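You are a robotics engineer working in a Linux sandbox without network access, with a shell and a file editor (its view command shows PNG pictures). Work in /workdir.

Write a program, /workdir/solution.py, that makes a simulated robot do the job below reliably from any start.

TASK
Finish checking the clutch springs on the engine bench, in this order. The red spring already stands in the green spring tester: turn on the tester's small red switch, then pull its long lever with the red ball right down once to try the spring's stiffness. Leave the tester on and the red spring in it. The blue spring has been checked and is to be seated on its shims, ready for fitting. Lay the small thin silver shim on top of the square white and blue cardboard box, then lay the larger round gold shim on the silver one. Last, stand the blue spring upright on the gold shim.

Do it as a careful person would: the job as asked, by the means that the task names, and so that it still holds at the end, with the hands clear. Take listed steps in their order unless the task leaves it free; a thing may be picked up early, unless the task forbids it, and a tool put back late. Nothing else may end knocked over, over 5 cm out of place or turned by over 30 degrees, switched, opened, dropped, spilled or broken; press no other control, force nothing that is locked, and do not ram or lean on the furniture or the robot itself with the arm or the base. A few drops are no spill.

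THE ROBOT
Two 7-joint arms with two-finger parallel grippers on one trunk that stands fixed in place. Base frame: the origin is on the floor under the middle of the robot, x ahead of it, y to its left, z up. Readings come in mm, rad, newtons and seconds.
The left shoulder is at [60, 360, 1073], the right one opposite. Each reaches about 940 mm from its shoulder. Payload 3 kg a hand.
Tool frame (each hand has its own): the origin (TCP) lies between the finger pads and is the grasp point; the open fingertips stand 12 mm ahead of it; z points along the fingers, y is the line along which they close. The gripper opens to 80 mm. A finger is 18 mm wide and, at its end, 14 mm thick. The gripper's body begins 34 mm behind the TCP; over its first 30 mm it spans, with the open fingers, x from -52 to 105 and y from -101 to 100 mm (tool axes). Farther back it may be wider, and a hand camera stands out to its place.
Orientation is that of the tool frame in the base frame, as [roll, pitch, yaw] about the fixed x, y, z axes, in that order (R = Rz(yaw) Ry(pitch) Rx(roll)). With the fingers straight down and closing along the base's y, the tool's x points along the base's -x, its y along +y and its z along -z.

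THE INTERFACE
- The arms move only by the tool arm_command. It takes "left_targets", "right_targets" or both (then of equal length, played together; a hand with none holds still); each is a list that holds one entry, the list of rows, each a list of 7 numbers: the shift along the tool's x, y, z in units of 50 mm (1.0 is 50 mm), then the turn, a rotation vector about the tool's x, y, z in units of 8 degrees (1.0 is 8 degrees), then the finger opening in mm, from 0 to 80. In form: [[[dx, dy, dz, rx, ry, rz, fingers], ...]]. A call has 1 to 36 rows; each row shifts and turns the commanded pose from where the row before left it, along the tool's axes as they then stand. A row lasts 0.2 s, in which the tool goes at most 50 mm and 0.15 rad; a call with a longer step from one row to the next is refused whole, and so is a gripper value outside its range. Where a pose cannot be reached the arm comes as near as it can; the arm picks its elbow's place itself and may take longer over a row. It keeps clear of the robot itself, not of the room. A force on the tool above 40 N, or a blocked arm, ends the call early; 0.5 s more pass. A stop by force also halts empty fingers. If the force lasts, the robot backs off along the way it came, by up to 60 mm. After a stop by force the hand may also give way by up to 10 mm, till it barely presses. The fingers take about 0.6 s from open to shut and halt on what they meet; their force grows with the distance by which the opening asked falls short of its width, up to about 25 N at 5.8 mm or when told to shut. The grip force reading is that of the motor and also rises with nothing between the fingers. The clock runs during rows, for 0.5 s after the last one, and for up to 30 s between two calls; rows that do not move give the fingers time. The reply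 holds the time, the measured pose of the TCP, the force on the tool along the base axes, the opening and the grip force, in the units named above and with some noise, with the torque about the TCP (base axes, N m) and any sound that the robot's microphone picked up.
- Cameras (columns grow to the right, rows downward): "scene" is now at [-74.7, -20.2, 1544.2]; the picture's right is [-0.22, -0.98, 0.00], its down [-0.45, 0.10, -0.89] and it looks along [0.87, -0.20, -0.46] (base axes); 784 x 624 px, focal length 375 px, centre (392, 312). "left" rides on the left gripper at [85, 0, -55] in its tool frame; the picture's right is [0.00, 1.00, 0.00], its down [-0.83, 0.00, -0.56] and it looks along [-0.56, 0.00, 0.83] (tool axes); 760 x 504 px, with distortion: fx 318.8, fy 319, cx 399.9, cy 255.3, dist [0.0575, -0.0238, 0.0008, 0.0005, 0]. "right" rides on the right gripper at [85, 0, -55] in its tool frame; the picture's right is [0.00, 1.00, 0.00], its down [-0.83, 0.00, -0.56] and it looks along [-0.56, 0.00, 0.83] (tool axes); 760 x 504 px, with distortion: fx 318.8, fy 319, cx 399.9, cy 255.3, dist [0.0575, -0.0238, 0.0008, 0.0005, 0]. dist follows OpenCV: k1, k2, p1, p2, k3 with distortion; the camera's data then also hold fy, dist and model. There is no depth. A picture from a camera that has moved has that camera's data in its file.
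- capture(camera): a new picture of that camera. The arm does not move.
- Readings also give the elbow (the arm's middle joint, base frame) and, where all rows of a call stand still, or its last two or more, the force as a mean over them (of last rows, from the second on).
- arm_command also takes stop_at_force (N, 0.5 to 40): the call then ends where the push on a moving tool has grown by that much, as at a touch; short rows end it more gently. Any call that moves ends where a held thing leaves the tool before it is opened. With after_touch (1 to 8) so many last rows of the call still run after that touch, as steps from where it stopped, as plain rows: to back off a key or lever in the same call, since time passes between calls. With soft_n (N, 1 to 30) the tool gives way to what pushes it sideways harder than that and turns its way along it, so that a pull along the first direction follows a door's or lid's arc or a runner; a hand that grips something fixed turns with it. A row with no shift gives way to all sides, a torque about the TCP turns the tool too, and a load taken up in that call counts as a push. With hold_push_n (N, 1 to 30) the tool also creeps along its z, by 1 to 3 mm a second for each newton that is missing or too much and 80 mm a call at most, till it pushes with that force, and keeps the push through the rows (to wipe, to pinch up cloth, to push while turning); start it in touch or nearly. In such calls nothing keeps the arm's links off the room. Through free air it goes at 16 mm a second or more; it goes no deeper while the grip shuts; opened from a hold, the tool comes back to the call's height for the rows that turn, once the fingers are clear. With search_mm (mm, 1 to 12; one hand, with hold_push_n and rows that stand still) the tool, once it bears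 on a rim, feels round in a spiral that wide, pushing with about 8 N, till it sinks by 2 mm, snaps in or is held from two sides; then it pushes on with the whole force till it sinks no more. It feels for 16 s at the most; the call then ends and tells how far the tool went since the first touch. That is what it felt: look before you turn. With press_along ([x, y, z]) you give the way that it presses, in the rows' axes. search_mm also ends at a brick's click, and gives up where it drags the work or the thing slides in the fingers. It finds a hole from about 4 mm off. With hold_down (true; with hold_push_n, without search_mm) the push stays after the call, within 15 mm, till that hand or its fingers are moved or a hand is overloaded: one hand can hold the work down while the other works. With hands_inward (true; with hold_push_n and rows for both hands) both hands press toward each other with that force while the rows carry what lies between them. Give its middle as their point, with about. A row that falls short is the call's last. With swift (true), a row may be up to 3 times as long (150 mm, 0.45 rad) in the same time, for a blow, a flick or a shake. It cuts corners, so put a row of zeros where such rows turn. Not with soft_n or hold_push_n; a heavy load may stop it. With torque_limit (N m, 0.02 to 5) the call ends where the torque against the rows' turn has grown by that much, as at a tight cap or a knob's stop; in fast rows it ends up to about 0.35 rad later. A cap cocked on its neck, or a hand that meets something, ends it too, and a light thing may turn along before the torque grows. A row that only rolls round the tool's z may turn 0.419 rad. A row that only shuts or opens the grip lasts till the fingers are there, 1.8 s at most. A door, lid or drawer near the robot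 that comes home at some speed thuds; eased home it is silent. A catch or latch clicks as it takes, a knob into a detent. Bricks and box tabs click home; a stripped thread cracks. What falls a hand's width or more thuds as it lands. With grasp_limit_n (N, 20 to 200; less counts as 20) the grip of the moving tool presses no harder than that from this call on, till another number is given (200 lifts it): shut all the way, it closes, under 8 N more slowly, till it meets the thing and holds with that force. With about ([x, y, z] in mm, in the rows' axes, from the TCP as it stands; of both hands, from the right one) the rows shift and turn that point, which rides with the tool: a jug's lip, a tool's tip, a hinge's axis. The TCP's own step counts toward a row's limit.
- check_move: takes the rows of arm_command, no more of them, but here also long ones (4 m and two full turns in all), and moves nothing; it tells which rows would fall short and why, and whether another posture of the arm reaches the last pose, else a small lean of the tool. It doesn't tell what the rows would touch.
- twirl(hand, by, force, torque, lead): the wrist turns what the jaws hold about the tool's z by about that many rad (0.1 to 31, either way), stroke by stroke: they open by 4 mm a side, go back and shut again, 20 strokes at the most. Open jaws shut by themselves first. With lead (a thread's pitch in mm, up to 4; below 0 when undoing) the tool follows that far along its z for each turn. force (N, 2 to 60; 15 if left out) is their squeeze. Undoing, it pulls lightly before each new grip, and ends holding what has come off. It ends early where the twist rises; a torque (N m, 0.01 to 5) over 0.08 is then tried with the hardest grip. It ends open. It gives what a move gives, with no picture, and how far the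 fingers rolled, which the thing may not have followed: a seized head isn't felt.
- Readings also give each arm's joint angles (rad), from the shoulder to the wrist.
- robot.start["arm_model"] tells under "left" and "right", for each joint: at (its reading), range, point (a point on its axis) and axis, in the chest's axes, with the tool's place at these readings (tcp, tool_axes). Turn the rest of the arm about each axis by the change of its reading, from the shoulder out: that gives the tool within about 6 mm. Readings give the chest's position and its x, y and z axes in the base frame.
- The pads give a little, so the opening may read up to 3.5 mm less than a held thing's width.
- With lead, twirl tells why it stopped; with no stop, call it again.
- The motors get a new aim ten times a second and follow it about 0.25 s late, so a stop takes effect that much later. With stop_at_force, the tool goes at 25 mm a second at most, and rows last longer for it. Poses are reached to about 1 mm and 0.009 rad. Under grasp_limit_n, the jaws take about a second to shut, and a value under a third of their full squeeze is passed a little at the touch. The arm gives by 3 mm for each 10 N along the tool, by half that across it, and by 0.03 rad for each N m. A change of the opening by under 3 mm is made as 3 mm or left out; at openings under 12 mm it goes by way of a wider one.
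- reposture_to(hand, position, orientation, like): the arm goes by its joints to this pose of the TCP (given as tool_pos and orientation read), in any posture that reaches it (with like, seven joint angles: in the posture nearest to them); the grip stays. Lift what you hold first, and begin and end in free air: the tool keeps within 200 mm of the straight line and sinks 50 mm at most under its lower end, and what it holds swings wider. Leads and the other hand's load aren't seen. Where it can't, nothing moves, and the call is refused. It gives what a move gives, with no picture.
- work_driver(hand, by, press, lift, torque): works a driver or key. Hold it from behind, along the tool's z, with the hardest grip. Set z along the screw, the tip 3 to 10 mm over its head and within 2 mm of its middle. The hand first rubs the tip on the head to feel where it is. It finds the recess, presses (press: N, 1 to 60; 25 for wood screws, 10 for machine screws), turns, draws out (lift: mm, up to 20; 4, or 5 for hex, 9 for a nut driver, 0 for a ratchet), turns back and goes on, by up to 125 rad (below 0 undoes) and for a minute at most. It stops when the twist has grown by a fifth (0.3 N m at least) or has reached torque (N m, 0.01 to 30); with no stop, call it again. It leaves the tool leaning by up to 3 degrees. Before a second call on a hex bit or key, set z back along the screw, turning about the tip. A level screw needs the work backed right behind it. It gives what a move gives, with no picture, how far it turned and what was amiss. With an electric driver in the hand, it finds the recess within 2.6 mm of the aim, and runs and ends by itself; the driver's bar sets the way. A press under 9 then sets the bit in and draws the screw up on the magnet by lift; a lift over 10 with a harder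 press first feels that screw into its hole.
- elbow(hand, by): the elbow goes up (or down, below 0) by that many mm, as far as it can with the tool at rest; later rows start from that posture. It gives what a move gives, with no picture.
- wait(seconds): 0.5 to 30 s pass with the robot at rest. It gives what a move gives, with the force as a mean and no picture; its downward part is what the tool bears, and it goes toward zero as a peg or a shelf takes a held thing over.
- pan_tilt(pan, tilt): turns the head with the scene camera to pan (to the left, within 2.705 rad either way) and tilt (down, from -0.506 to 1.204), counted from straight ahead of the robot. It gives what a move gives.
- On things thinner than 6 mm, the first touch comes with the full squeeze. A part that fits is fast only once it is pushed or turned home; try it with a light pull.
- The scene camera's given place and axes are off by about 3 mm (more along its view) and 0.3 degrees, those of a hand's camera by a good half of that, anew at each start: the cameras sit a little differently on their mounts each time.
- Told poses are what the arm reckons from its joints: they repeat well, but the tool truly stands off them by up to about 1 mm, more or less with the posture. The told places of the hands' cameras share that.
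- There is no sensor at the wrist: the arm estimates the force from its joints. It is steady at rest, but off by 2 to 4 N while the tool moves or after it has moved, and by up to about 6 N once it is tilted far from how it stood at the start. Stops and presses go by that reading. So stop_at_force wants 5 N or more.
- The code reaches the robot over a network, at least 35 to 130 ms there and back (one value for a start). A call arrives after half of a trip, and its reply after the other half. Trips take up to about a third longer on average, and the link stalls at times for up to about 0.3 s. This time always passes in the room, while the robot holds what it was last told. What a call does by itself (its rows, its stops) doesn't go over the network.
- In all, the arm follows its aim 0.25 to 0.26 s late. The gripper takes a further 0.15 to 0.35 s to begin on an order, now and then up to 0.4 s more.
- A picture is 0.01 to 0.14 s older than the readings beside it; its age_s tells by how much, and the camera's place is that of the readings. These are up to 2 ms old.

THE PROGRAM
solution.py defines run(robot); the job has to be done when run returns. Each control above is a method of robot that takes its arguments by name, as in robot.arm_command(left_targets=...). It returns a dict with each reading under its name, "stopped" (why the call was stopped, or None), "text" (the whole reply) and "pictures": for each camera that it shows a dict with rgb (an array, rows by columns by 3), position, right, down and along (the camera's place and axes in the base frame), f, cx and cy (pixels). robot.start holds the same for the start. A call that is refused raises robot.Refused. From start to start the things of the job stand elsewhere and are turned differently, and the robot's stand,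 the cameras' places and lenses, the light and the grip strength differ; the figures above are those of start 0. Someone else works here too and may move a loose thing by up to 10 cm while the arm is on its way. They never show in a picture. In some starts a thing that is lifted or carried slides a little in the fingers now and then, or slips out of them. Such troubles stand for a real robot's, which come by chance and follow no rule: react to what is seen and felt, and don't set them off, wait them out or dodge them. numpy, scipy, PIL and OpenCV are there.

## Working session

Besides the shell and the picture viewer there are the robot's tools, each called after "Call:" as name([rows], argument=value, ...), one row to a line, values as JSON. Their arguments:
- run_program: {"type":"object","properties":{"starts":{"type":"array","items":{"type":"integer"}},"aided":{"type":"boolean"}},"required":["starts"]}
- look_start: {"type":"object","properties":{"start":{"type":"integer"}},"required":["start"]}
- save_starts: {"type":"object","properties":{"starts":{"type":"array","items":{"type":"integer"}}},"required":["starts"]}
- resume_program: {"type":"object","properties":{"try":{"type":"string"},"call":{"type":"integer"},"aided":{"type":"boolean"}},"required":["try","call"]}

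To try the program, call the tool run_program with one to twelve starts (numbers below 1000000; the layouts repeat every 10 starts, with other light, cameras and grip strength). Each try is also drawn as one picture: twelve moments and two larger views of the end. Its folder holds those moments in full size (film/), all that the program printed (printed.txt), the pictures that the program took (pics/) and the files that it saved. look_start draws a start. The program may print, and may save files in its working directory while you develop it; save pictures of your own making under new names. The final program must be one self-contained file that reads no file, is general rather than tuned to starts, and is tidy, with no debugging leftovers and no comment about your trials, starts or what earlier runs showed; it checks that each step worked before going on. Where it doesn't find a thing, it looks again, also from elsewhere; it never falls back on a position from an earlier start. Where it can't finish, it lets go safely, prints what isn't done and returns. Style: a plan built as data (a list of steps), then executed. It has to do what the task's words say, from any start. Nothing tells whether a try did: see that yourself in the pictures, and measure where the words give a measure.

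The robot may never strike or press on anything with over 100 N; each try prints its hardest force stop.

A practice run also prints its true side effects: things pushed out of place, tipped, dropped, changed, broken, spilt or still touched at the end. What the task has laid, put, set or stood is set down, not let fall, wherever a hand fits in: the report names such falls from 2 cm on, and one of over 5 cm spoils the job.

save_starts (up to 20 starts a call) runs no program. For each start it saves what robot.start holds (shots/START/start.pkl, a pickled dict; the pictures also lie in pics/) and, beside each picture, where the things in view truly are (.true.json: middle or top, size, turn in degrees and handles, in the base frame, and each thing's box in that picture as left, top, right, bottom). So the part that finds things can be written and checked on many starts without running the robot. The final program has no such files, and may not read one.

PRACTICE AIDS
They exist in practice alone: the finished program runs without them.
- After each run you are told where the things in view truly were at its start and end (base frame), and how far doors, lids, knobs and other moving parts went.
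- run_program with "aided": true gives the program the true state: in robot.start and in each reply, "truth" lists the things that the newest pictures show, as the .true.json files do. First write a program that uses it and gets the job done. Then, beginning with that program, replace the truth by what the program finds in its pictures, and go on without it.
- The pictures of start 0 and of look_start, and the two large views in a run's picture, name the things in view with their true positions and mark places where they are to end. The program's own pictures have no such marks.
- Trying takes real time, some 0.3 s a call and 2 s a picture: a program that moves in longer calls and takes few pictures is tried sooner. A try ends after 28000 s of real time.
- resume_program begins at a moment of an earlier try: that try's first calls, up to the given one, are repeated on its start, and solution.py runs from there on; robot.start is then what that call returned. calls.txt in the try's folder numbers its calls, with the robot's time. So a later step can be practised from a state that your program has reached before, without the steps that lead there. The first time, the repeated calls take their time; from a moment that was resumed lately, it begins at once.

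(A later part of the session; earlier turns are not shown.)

```bash
cd /workdir; mkdir -p v; python3 -c "
from PIL import Image
for k,ss in enumerate([[0,1,2,3],[4,5,6,7],[8,9,10,11]]):
    W=Image.new('RGB',(784*2,624*2))
    for i,s in enumerate(ss):
        W.paste(Image.open(f'shots/{s}/pics/000_scene.png'),(784*(i%2),624*(i//2)))
    W.save(f'v/sc{k}.png')
"
```

```text
(no output)
```

View /workdir/v/sc0.png

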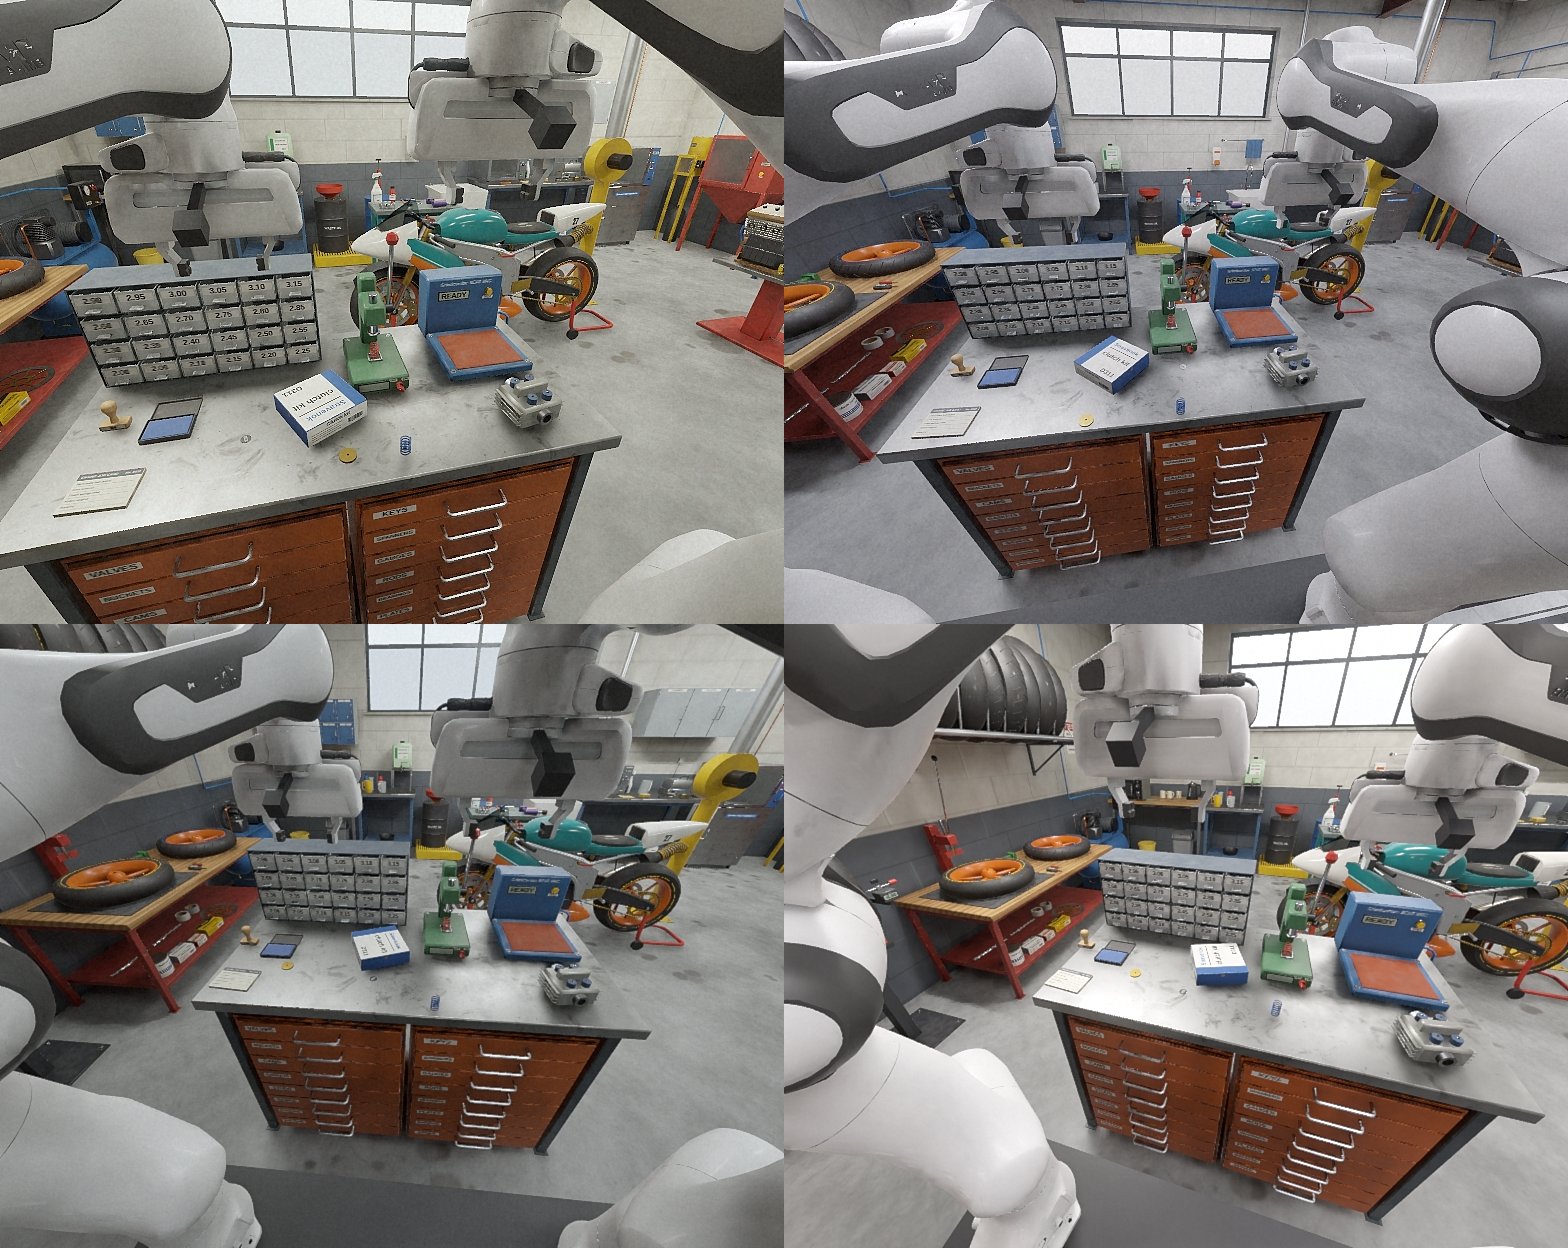

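View /workdir/v/sc1.png

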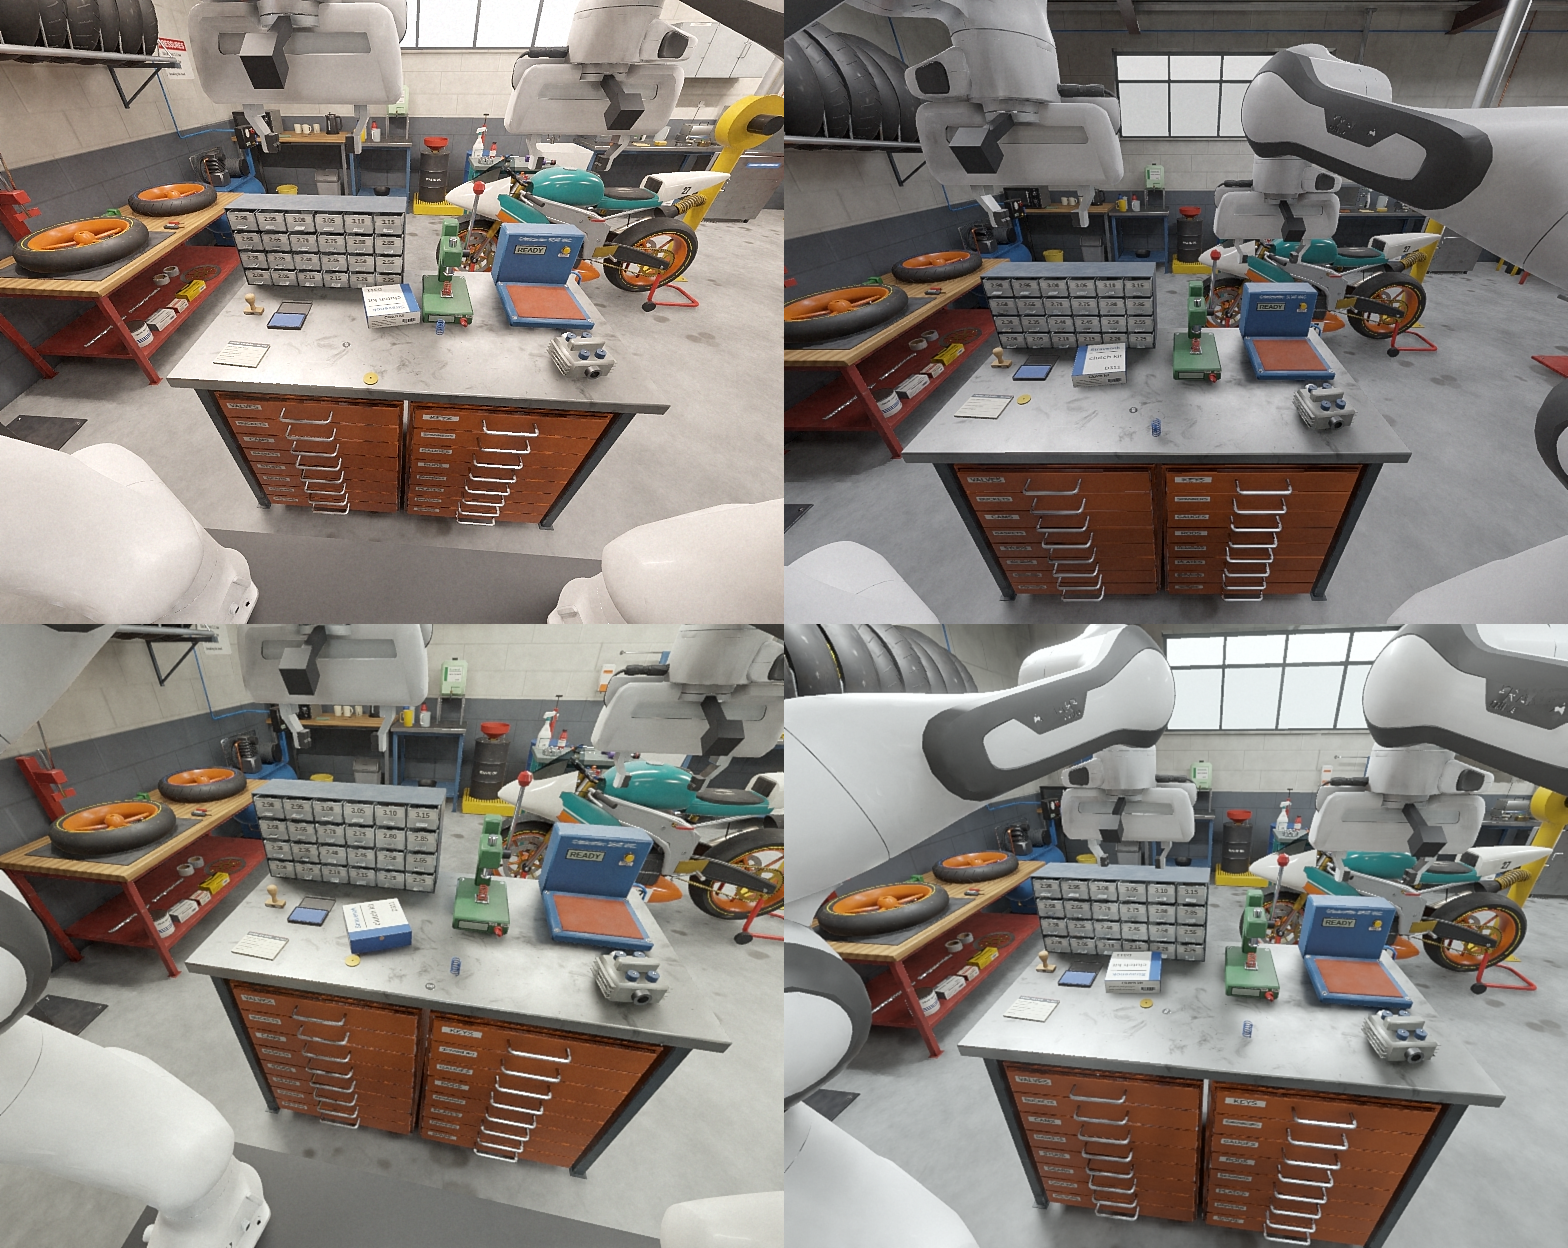

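View /workdir/v/sc2.png

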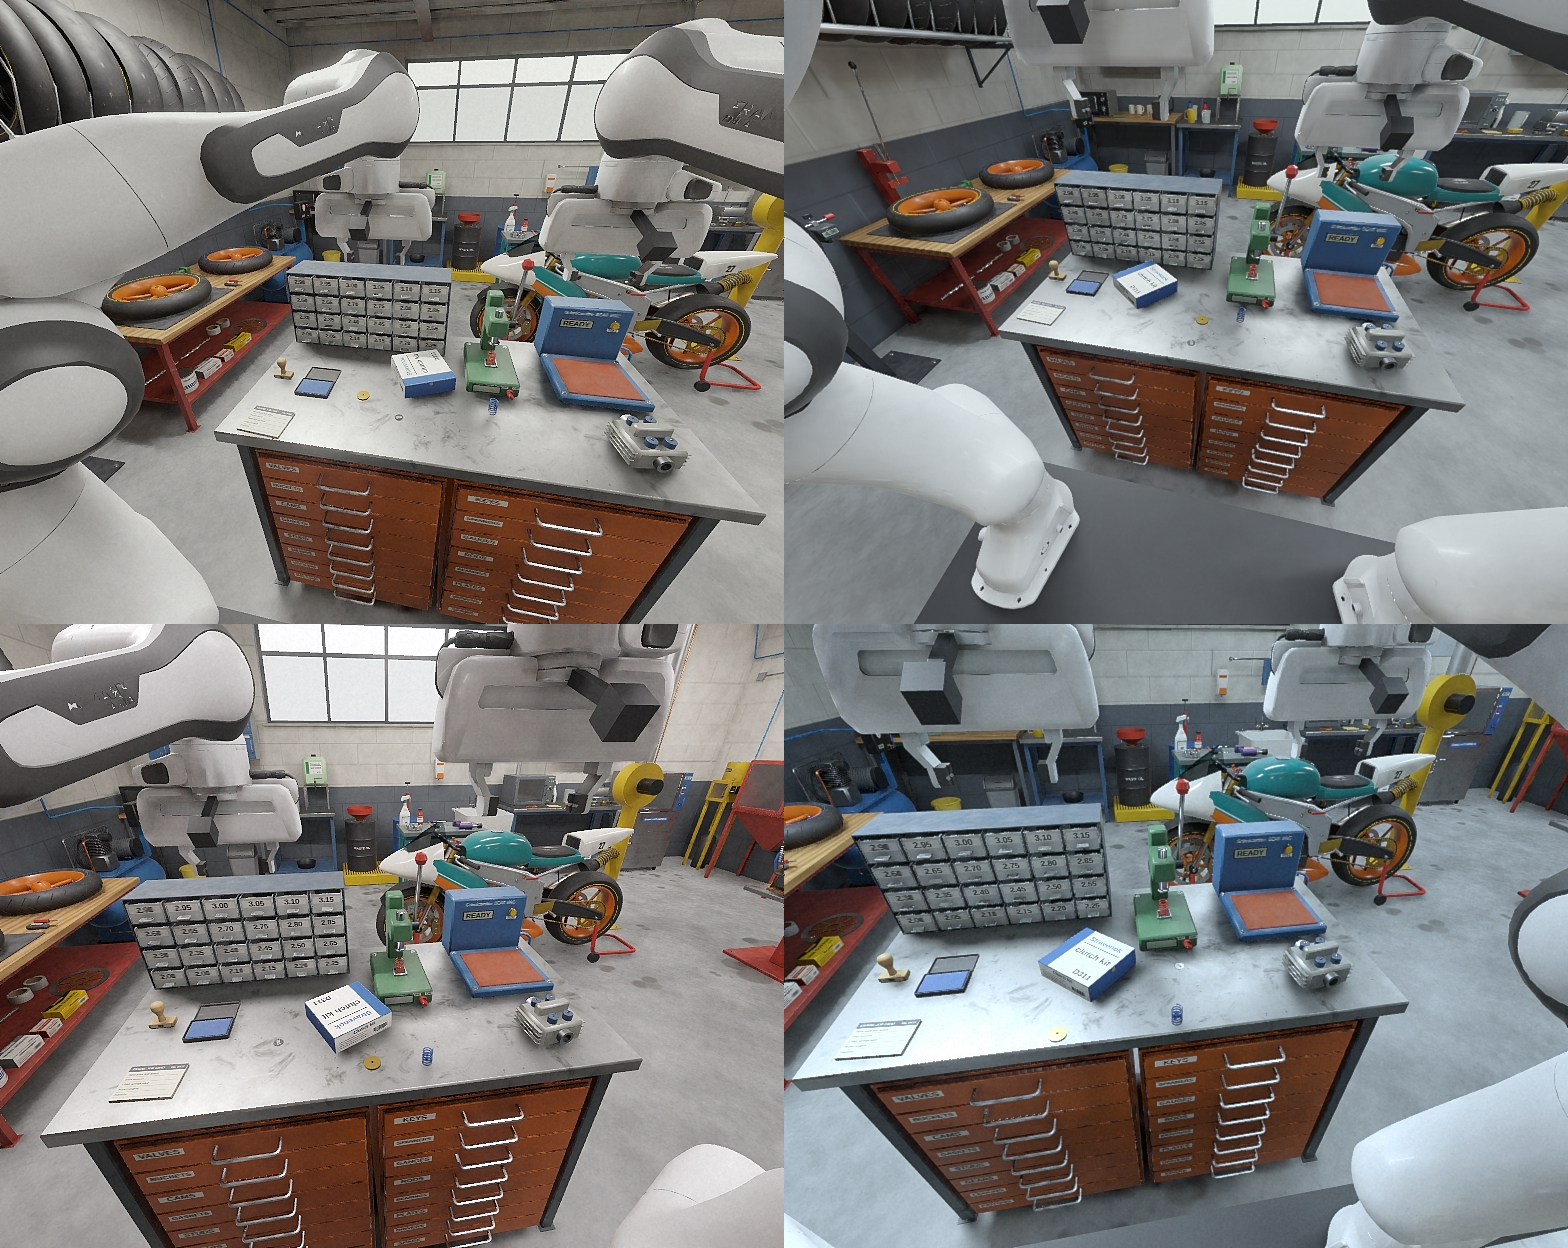

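```bash
cd /workdir; cat > base.py <<'E'
import numpy as np, cv2, pickle, json
from scipy.spatial.transform import Rotation as Rot

def tool_R(yaw=0.0, pitch=0.0, roll=0.0):
    """fingers down, closing along base y; pitch>0 leans fingers forward; then yaw about base z"""
    D=np.diag([-1.0,1.0,-1.0])
    return Rot.from_euler('z',yaw,degrees=True).as_matrix()@Rot.from_euler('y',-pitch,degrees=True).as_matrix()@D@Rot.from_euler('z',roll,degrees=True).as_matrix()

class Bot:
    def __init__(s,robot):
        s.r=robot; s.last=robot.start; s.w={h:80.0 for h in('left','right')}; s.n=0
    def pose(s,h):
        return np.array(s.last[h+'_tool_pos'],float),Rot.from_euler('xyz',s.last[h+'_orientation']).as_matrix()
    def rows(s,h,way,w,step=40,turn=0.12):
        p,R=s.pose(h); rows=[]
        for q,Q in way:
            q=np.array(q,float)
            rv=Rot.from_matrix(R.T@Q).as_rotvec()
            n=max(1,int(np.ceil(max(np.linalg.norm(q-p)/step,np.linalg.norm(rv)/turn))))
            d=(q-p)/n
            for i in range(n):
                rows.append([*(R.T@d/50),*(rv/n/np.radians(8)),w])
                R=R@Rot.from_rotvec(rv/n).as_matrix()
            p=q
        return [[float(x) for x in r] for r in rows]
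    def go(s,h,p,R=None,w=None,step=40,turn=0.12,**k):
        if R is None: R=s.pose(h)[1]
        return s.path(h,[(p,R)],w,step,turn,**k)
    def path(s,h,way,w=None,step=40,turn=0.12,**k):
        if w is not None: s.w[h]=w
        rows=s.rows(h,way,s.w[h],step,turn)
        for i in range(0,len(rows),36):
            s.last=s.r.arm_command(**{h+'_targets':[rows[i:i+36]]},**k)
            if s.last['stopped']: break
        p,R=s.pose(h)
        print('go',h,np.round(way[-1][0],1),'->',p,'rot err',np.round(np.degrees(Rot.from_matrix(R.T@way[-1][1]).magnitude()),2),'F',s.last[h+'_contact_force'],'w',s.last[h+'_width'],'stop',s.last['stopped'],'t',s.last['t'])
        return s.last
    def grip(s,h,w,n=1,**k):
        s.w[h]=w
        s.last=s.r.arm_command(**{h+'_targets':[[[0,0,0,0,0,0,w]]*n]},**k)
        print('grip',h,w,s.last[h+'_width'],s.last[h+'_grip_force'],s.last[h+'_tool_pos'],'F',s.last[h+'_contact_force'])
        return s.last
    def cap(s,c):
        r=s.r.capture(camera=c); s.last=r
        return r['pictures'][c]
    def truth(s):
        return {t['name']:t for t in s.last['truth']}
E
cat > ex1.py <<'E'
def run(robot):
    b=Bot(robot)
    print(robot.start['truth'])
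    T={t['name']:t for t in robot.start['truth']} if isinstance(robot.start['truth'],list) else None
    sw=np.array([718,-220,902.])
    b.go('right',[450,-220,1200],tool_R())
    print(b.last['text'], b.last.keys(), b.last['pictures'].keys())
    b.cap('right')
    print(b.last['text'], b.last.keys(), b.last['pictures'].keys())
    b.go('right',[560,-220,1050],tool_R(0,30)); b.cap('right')
    b.go('right',[670,-220,960],tool_R(0,30)); b.cap('right')
    b.go('right',[690,-220,935],tool_R(0,45)); b.cap('right')
    b.go('right',[650,-260,960],tool_R(45,30)); b.cap('right')
    b.go('right',[513,-182,1000],tool_R(0,0)); b.cap('right')
    b.go('right',[513,-182,940],tool_R(0,0)); b.cap('right')
    b.go('right',[533,-55,940],tool_R(0,0)); b.cap('right')
    b.go('right',[450,-250,1100],tool_R(0,0)); 
    b.go('right',[640,-215,1280],tool_R(0,60)); b.cap('right')
    b.go('right',[400,-350,1280],tool_R(0,0))
    b.go('left',[550,173,1150],tool_R(0,0)); b.cap('left')
    b.go('left',[636,173,1000],tool_R(0,0)); b.cap('left')
    b.go('left',[636,173,930],tool_R(0,0)); b.cap('left')
    b.go('left',[636,173,905],tool_R(0,0),w=30); b.cap('left')
    b.cap('scene')
E
cat base.py ex1.py > solution.py
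```

```text
(no output)
```

Call:
run_program(starts=[0], aided=true)

```text
start 0: the program crashed; ended at 2 s after 2 calls; force stops 0; side effects: none; picture: runs/002_start0/film.png
truly, at the start (base frame, mm): spring tester switch middle [718.0, -220.0, 902.0], turned to 0.0 degrees (shut 0.0, open 90.0); spring tester lever middle [822.0, -215.0, 1183.0], turned to -0.0 degrees (shut 0.0, open 80.0); 2.00 mm valve shim middle [636.0, 173.0, 881.0], turned -163.0 degrees; clutch kit box middle [691.0, -5.0, 905.0], turned 118.0 degrees; ride height shim middle [533.0, -55.0, 883.0], turned 40.0 degrees; clutch spring middle [513.0, -182.0, 892.0], turned -101.0 degrees
truly, at the end (base frame, mm): spring tester switch middle [718.0, -220.0, 902.0], turned to 0.0 degrees (shut 0.0, open 90.0); spring tester lever middle [822.0, -215.0, 1183.0], turned to -0.0 degrees (shut 0.0, open 80.0); 2.00 mm valve shim middle [636.0, 173.0, 881.0], turned -163.0 degrees; clutch kit box middle [691.0, -5.0, 905.0], turned 118.0 degrees; ride height shim middle [533.0, -55.0, 883.0], turned 40.0 degrees; clutch spring middle [513.0, -182.0, 892.0], turned -101.0 degrees; upper coils middle [513.0, -182.0, 917.0], slid to -0.0 (shut 0.0, open 14.0); spring tester ram middle [830.0, -170.0, 1069.0], slid to -0.0 (shut 0.0, open 55.0); cylinder head middle [583.0, -520.0, 925.0], turned 98.0 degrees; upper coils middle [830.0, -170.0, 967.0], slid to -0.0 (shut 0.0, open 14.0)
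truly, parts that move: spring tester switch turns from 0 (shut) to 90 (open) degrees: 0 at the start, 0 to 0 on the way, 0 at the end; spring tester lever turns from 0 (shut) to 80 (open) degrees: -0 at the start, -0 to -0 on the way, -0 at the end; upper coils slides from 0 (shut) to 14 (open) mm: -0 at the start, -0 to -0 on the way, -0 at the end; spring tester ram slides from 0 (shut) to 55 (open) mm: -0 at the start, -0 to -0 on the way, -0 at the end
2.0, 892.0], 'size': [25.0, 25.0, 25.0], 'yaw': -101.0, 'tilt': 0, 'foot_top_z': [880.0, 905.0], 'handles': [[513.0, -182.0, 896.0]]}]
go right [ 450 -220 1200] -> [ 450.  -219.7 1200.2] rot err 0.12 F [0.7, -1.2, -0.2] w 79.9 stop None t 2.3
t: 2.3
left_tool_pos: [402.3, 86.3, 1389.5]
left_orientation: [3.142, 0.002, 3.141]
left_contact_force: [0.0, 0.0, 0.2]
left_moment: [0.11, 0.19, 0.0]
left_width: 79.9
left_grip_force: 0.2
left_joint angles: [0.478, -0.229, 0.157, 1.482, 0.035, 1.883, 0.642]
left_elbow: [61.0, 345.0, 1399.0]
right_tool_pos: [450.0, -219.7, 1200.2]
right_orientation: [3.141, -0.002, -3.142]
right_contact_force: [0.7, -1.2, -0.2]
right_moment: [-0.08, 0.11, -0.01]
right_width: 79.9
right_grip_force: 0.1
right_joint angles: [0.244, -0.461, 0.082, 2.204, 0.037, 1.398, 0.311]
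right_elbow: [-7.0, -370.0, 1393.0]
right joints allow a turn about the tool's z of: [1.92, -5.061]
chest position: [0.2, 0.0, 1072.9]
chest axes: [[1.0, 0.0, -0.0002], [0.0, 1.0, 0.0], [0.0002, 0.0, 1.0]]
head pan, tilt: [-0.222, 0.475] dict_keys(['stopped', 'text', 't', 'left_tool_pos', 'left_orientation', 'left_contact_force', 'left_moment', 'left_width', 'left_grip_force', 'left_joint angles', 'left_elbow', 'right_tool_pos', 'right_orientation', 'right_contact_force', 'right_moment', 'right_width', 'right_grip_force', 'right_joint angles', 'right_elbow', "right joints allow a turn about the tool's z of", 'chest position', 'chest axes', 'head pan, tilt', 'truth', 'pictures']) dict_keys([])
taken dict_keys(['stopped', 'text', 'taken', 'truth', 'pictures']) dict_keys(['right'])
Traceback (most recent call last):
  File "solution.py", line 57, in run
    b.go('right',[560,-220,1050],tool_R(0,30)); b.cap('right')
    ~~~~^^^^^^^^^^^^^^^^^^^^^^^^^^^^^^^^^^^^^^
  File "solution.py", line 28, in go
    return s.path(h,[(p,R)],w,step,turn,**k)
           ~~~~~~^^^^^^^^^^^^^^^^^^^^^^^^^^^
  File "solution.py", line 31, in path
    rows=s.rows(h,way,s.w[h],step,turn)
  File "solution.py", line 15, in rows
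    p,R=s.pose(h); rows=[]
        ~~~~~~^^^
  File "solution.py", line 13, in pose
    return np.array(s.last[h+'_tool_pos'],float),Rot.from_euler('xyz',s.last[h+'_orientation']).as_matrix()
                    ~~~~~~^^^^^^^^^^^^^^^
KeyError: 'right_tool_pos'
```

```bash
cd /workdir; sed -i 's/r=s.r.capture(camera=c); s.last=r/r=s.r.capture(camera=c); s.tr=r.get("truth")/' base.py; sed -i "/print(b.last\['text'\]/d; /print(robot.start/d" ex1.py; cat base.py ex1.py > solution.py; ls -R runs | head -30
```

```text
runs:
002_start0

runs/002_start0:
calls.txt
film
film.png
pics
printed.txt
solution.py

runs/002_start0/film:
00_0s.png
01_0s.png
02_0s.png
03_0s.png
04_0s.png
05_0s.png
06_2s.png
07_2s.png
08_2s.png
09_2s.png
10_2s.png
11_2s.png

runs/002_start0/pics:
000_left.json
000_left.png
000_right.json
000_right.png
```

Call:
run_program(starts=[0], aided=true)

```text
start 0: the program ran to its end; ended at 30 s after 29 calls; force stops 0; side effects: none; picture: runs/003_start0/film.png
truly, at the start (base frame, mm): spring tester switch middle [718.0, -220.0, 902.0], turned to 0.0 degrees (shut 0.0, open 90.0); spring tester lever middle [822.0, -215.0, 1183.0], turned to -0.0 degrees (shut 0.0, open 80.0); 2.00 mm valve shim middle [636.0, 173.0, 881.0], turned -163.0 degrees; clutch kit box middle [691.0, -5.0, 905.0], turned 118.0 degrees; ride height shim middle [533.0, -55.0, 883.0], turned 40.0 degrees; clutch spring middle [513.0, -182.0, 892.0], turned -101.0 degrees
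truly, at the end (base frame, mm): spring tester switch middle [718.0, -220.0, 902.0], turned to 0.0 degrees (shut 0.0, open 90.0); spring tester lever middle [822.0, -215.0, 1183.0], turned to -0.0 degrees (shut 0.0, open 80.0); 2.00 mm valve shim middle [636.0, 173.0, 881.0], turned -163.0 degrees; clutch kit box middle [691.0, -5.0, 905.0], turned 118.0 degrees; ride height shim middle [533.0, -55.0, 883.0], turned 40.0 degrees; clutch spring middle [515.0, -85.0, 892.0], turned -42.0 degrees; valves drawer middle [637.0, 235.0, 724.0], slid to 0.0 (shut 0.0, open 377.0); ink pad middle [740.0, 356.0, 888.0], turned -90.0 degrees; exhaust valve middle [530.0, 46.0, 719.0], turned -93.0 degrees; buckets drawer middle [637.0, 235.0, 638.0], slid to 0.0 (shut 0.0, open 377.0); job card pad middle [550.0, 436.0, 884.0], turned -94.0 degrees; upper coils middle [515.0, -85.0, 917.0], slid to -0.0 (shut 0.0, open 14.0); rubber stamp middle [750.0, 486.0, 919.0], turned -90.0 degrees; inlet valve middle [535.0, 432.0, 721.0], turned -90.0 degrees; 2.20 drawer middle [992.0, 132.0, 908.0], slid to 0.0 (shut 0.0, open 115.0); cams drawer middle [637.0, 235.0, 551.0], slid to 0.0 (shut 0.0, open 377.0)
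truly, parts that move: spring tester switch turns from 0 (shut) to 90 (open) degrees: 0 at the start, 0 to 0 on the way, 0 at the end; spring tester lever turns from 0 (shut) to 80 (open) degrees: -0 at the start, -0 to -0 on the way, -0 at the end; upper coils slides from 0 (shut) to 14 (open) mm: -0 at the start, -0 to -0 on the way, -0 at the end; spring tester ram slides from 0 (shut) to 55 (open) mm: -0 at the start, -0 to -0 on the way, -0 at the end; keys drawer slides from 0 (shut) to 377 (open) mm: 0 at the start, 0 to 0 on the way, 0 at the end; spanners drawer slides from 0 (shut) to 377 (open) mm: 0 at the start, 0 to 0 on the way, 0 at the end; 2.55 drawer slides from 0 (shut) to 115 (open) mm: -0 at the start, -0 to -0 on the way, -0 at the end; 2.25 drawer slides from 0 (shut) to 115 (open) mm: -0 at the start, -0 to -0 on the way, -0 at the end
go right [ 450 -220 1200] -> [ 450.  -219.7 1200.2] rot err 0.12 F [0.7, -1.2, -0.2] w 79.9 stop None t 2.3
go right [ 560 -220 1050] -> [ 560.2 -220.5 1050.7] rot err 0.12 F [1.1, 0.8, 0.5] w 79.9 stop None t 4.0
go right [ 670 -220  960] -> [ 670.  -220.8  960.2] rot err 0.14 F [0.0, 0.5, 0.2] w 79.9 stop None t 5.5
go right [ 690 -220  935] -> [ 690.8 -219.4  934.4] rot err 0.47 F [0.8, 0.4, -0.2] w 79.9 stop None t 7.2
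go right [ 650 -260  960] -> [ 649.8 -261.4  960. ] rot err 0.53 F [0.9, -0.1, 0.6] w 79.9 stop None t 9.8
go right [ 513 -182 1000] -> [ 513.2 -180.3  999.6] rot err 0.25 F [0.5, -1.4, -0.4] w 79.9 stop None t 12.0
go right [ 513 -182  940] -> [ 512.9 -182.6  940.4] rot err 0.15 F [0.2, -0.2, -0.7] w 79.9 stop None t 13.1
go right [533 -55 940] -> [533.3 -54.7 939.6] rot err 0.15 F [0.8, -0.8, -0.5] w 79.9 stop None t 14.8
go right [ 450 -250 1100] -> [ 448.8 -249.9 1100.1] rot err 0.61 F [-1.0, 0.1, -1.6] w 79.9 stop None t 17.1
go right [ 640 -215 1280] -> [ 641.7 -216.4 1279. ] rot err 0.71 F [0.6, 1.4, 0.2] w 79.9 stop None t 19.6
go right [ 400 -350 1280] -> [ 399.4 -350.4 1278.3] rot err 0.82 F [1.1, -0.2, -0.4] w 79.9 stop None t 22.3
go left [ 550  173 1150] -> [ 549.   173.7 1150. ] rot err 0.09 F [0.0, 0.2, 0.8] w 79.9 stop None t 24.4
go left [ 636  173 1000] -> [ 636.6  173.2 1000.8] rot err 0.17 F [0.4, 1.5, 0.2] w 79.9 stop None t 26.9
go left [636 173 930] -> [636.1 173.  930.1] rot err 0.28 F [2.0, 1.8, 1.3] w 79.9 stop None t 28.1
go left [636 173 905] -> [635.8 172.8 904.6] rot err 0.35 F [-1.0, 0.7, 0.9] w 30.2 stop None t 30.2
```

```bash
cd /workdir; ls runs/003_start0/pics; cat runs/003_start0/calls.txt | cut -c1-200; cat > mont.py <<'E'
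import sys
from PIL import Image, ImageDraw
out=sys.argv[1]; cols=int(sys.argv[2]); sc=float(sys.argv[3]); fs=sys.argv[4:]
ims=[Image.open(f).convert('RGB') for f in fs]
w=int(max(i.width for i in ims)*sc); h=int(max(i.height for i in ims)*sc)
W=Image.new('RGB',(w*cols,h*((len(ims)+cols-1)//cols)))
for k,(i,f) in enumerate(zip(ims,fs)):
    j=i.resize((int(i.width*sc),int(i.height*sc)),Image.LANCZOS); ImageDraw.Draw(j).text((3,3),'/'.join(f.split('/')[-3:]),fill=(255,0,255))
    W.paste(j,(w*(k%cols),h*(k//cols)))
W.save(out)
E
P=runs/003_start0/pics; python3 mont.py v/a.png 2 1 $(ls $P/*right.png | sed -n 2,7p); python3 mont.py v/b.png 2 1 $(ls $P/*right.png | sed -n 8,10p) $(ls $P/*left.png | sed -n 2,4p)
```

```text
000_left.json
000_left.png
000_right.json
000_right.png
000_scene.json
000_scene.png
002_right.json
002_right.png
004_right.json
004_right.png
007_right.json
007_right.png
009_right.json
009_right.png
011_right.json
011_right.png
014_right.json
014_right.png
016_right.json
016_right.png
018_right.json
018_right.png
022_right.json
022_right.png
026_left.json
026_left.png
028_left.json
028_left.png
031_left.json
031_left.png
033_left.json
033_left.png
034_scene.json
034_scene.png
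1 2.3 s arm_command
2 2.4 s capture
3 4.0 s arm_command
4 4.1 s capture
5 5.5 s arm_command
6 5.5 s capture
7 7.2 s arm_command
8 7.3 s capture
9 9.8 s arm_command
10 9.9 s capture
11 12.0 s arm_command
12 12.1 s capture
13 13.1 s arm_command
14 13.3 s capture
15 14.8 s arm_command
16 14.8 s capture
17 17.1 s arm_command
18 19.6 s arm_command
19 19.7 s capture
20 22.3 s arm_command
21 24.4 s arm_command
22 24.5 s capture
23 26.9 s arm_command
24 27.0 s capture
25 28.1 s arm_command
26 28.2 s capture
27 30.2 s arm_command
28 30.3 s capture
29 30.4 s capture
```

View /workdir/v/a.png

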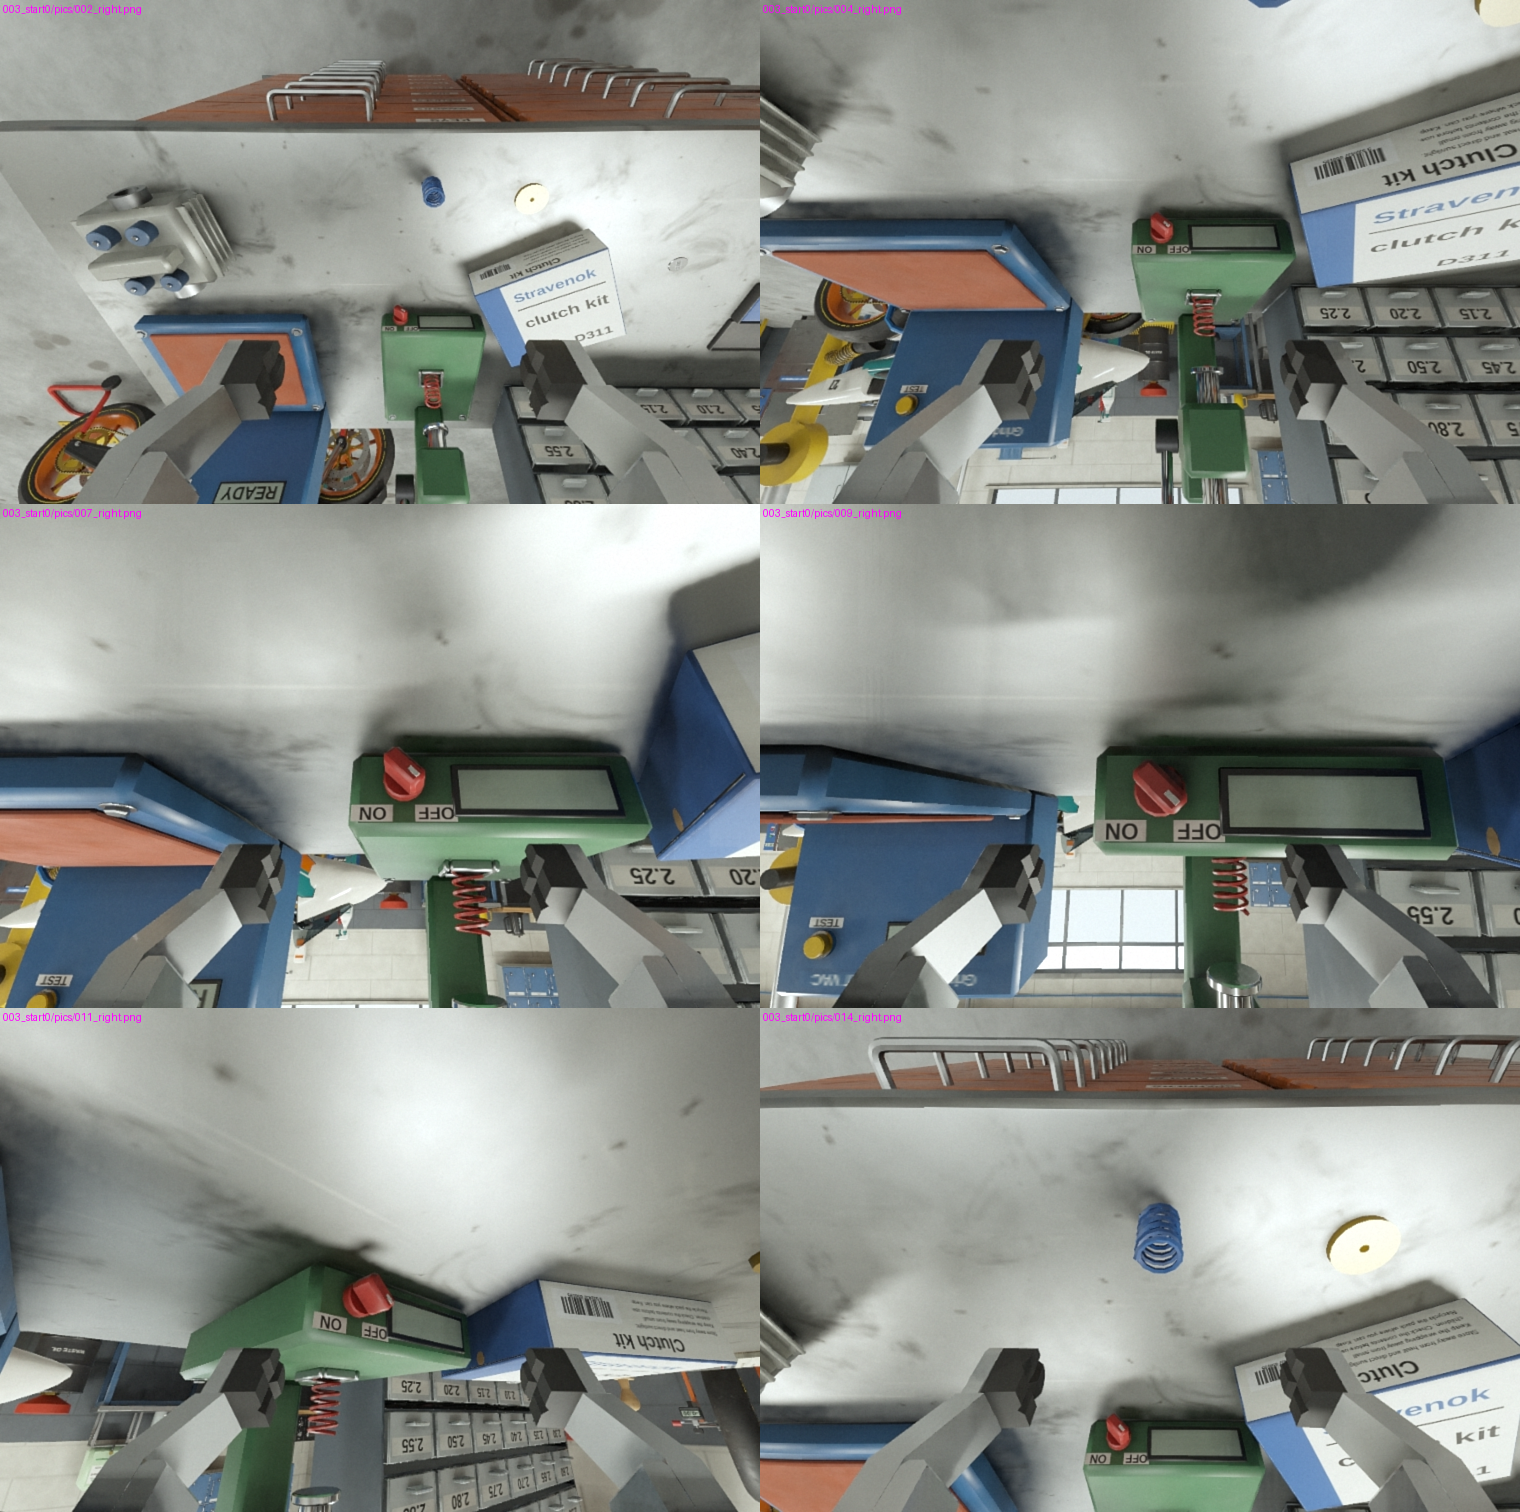

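View /workdir/v/b.png

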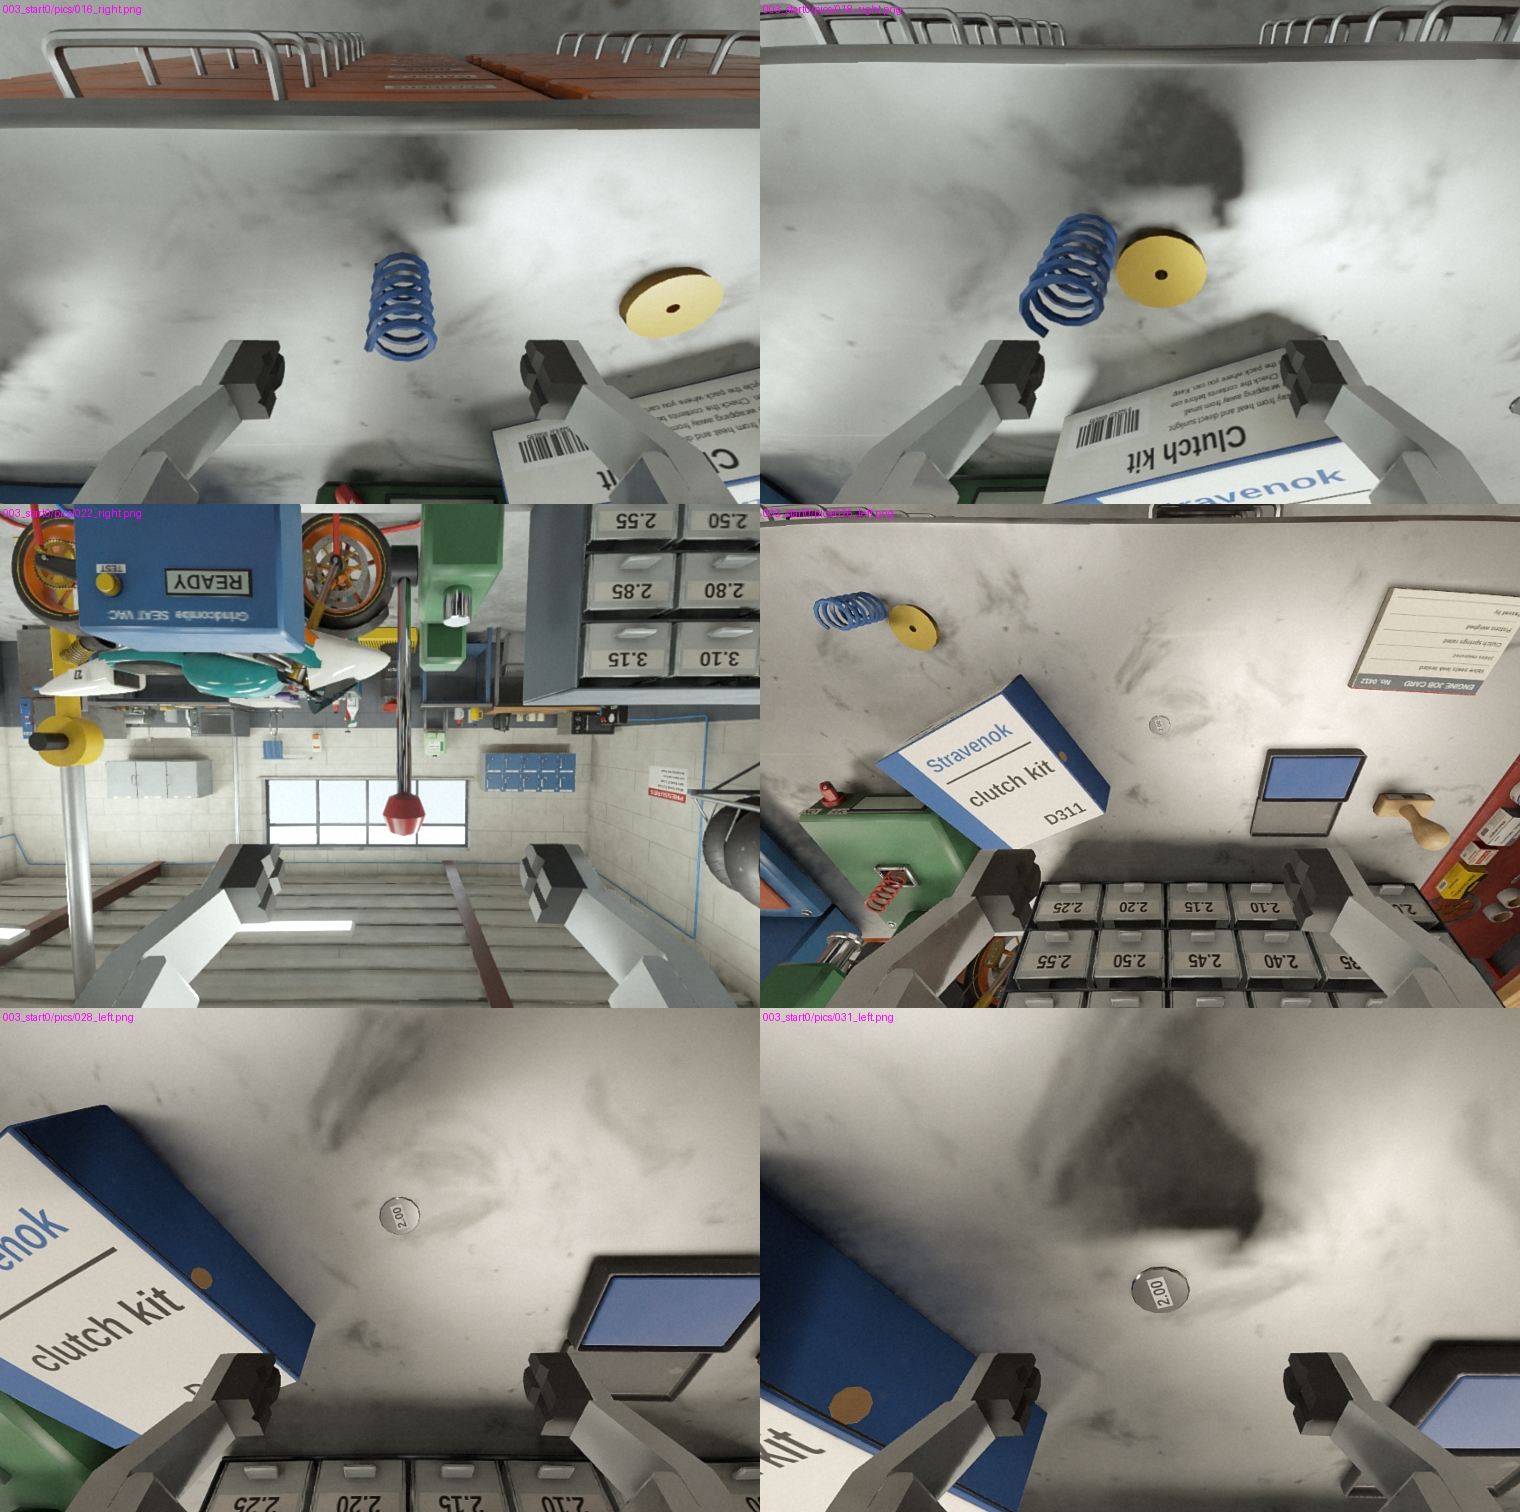

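```bash
cd /workdir; cat > crop.py <<'E'
import sys
from PIL import Image, ImageDraw
# crop.py out cols scale  file:x:y:w:h ...
out=sys.argv[1]; cols=int(sys.argv[2]); sc=float(sys.argv[3]); ims=[]
for a in sys.argv[4:]:
    f,x,y,w,h=a.split(':'); x,y,w,h=map(int,(x,y,w,h))
    ims.append(Image.open(f).convert('RGB').crop((x,y,x+w,y+h)).resize((int(w*sc),int(h*sc)),Image.BICUBIC))
w=max(i.width for i in ims); h=max(i.height for i in ims)
W=Image.new('RGB',(w*cols,h*((len(ims)+cols-1)//cols)))
for k,i in enumerate(ims): W.paste(i,(w*(k%cols),h*(k//cols)))
W.save(out)
E
P=runs/003_start0/pics; python3 crop.py v/a.png 3 4 $P/007_right.png:345:220:120:120 $P/009_right.png:340:230:120:120 $P/011_right.png:305:240:120:120 $P/033_left.png:290:270:120:120 $P/033_left.png:400:270:120:120 $P/022_right.png:345:250:120:120
```

```text
(no output)
```

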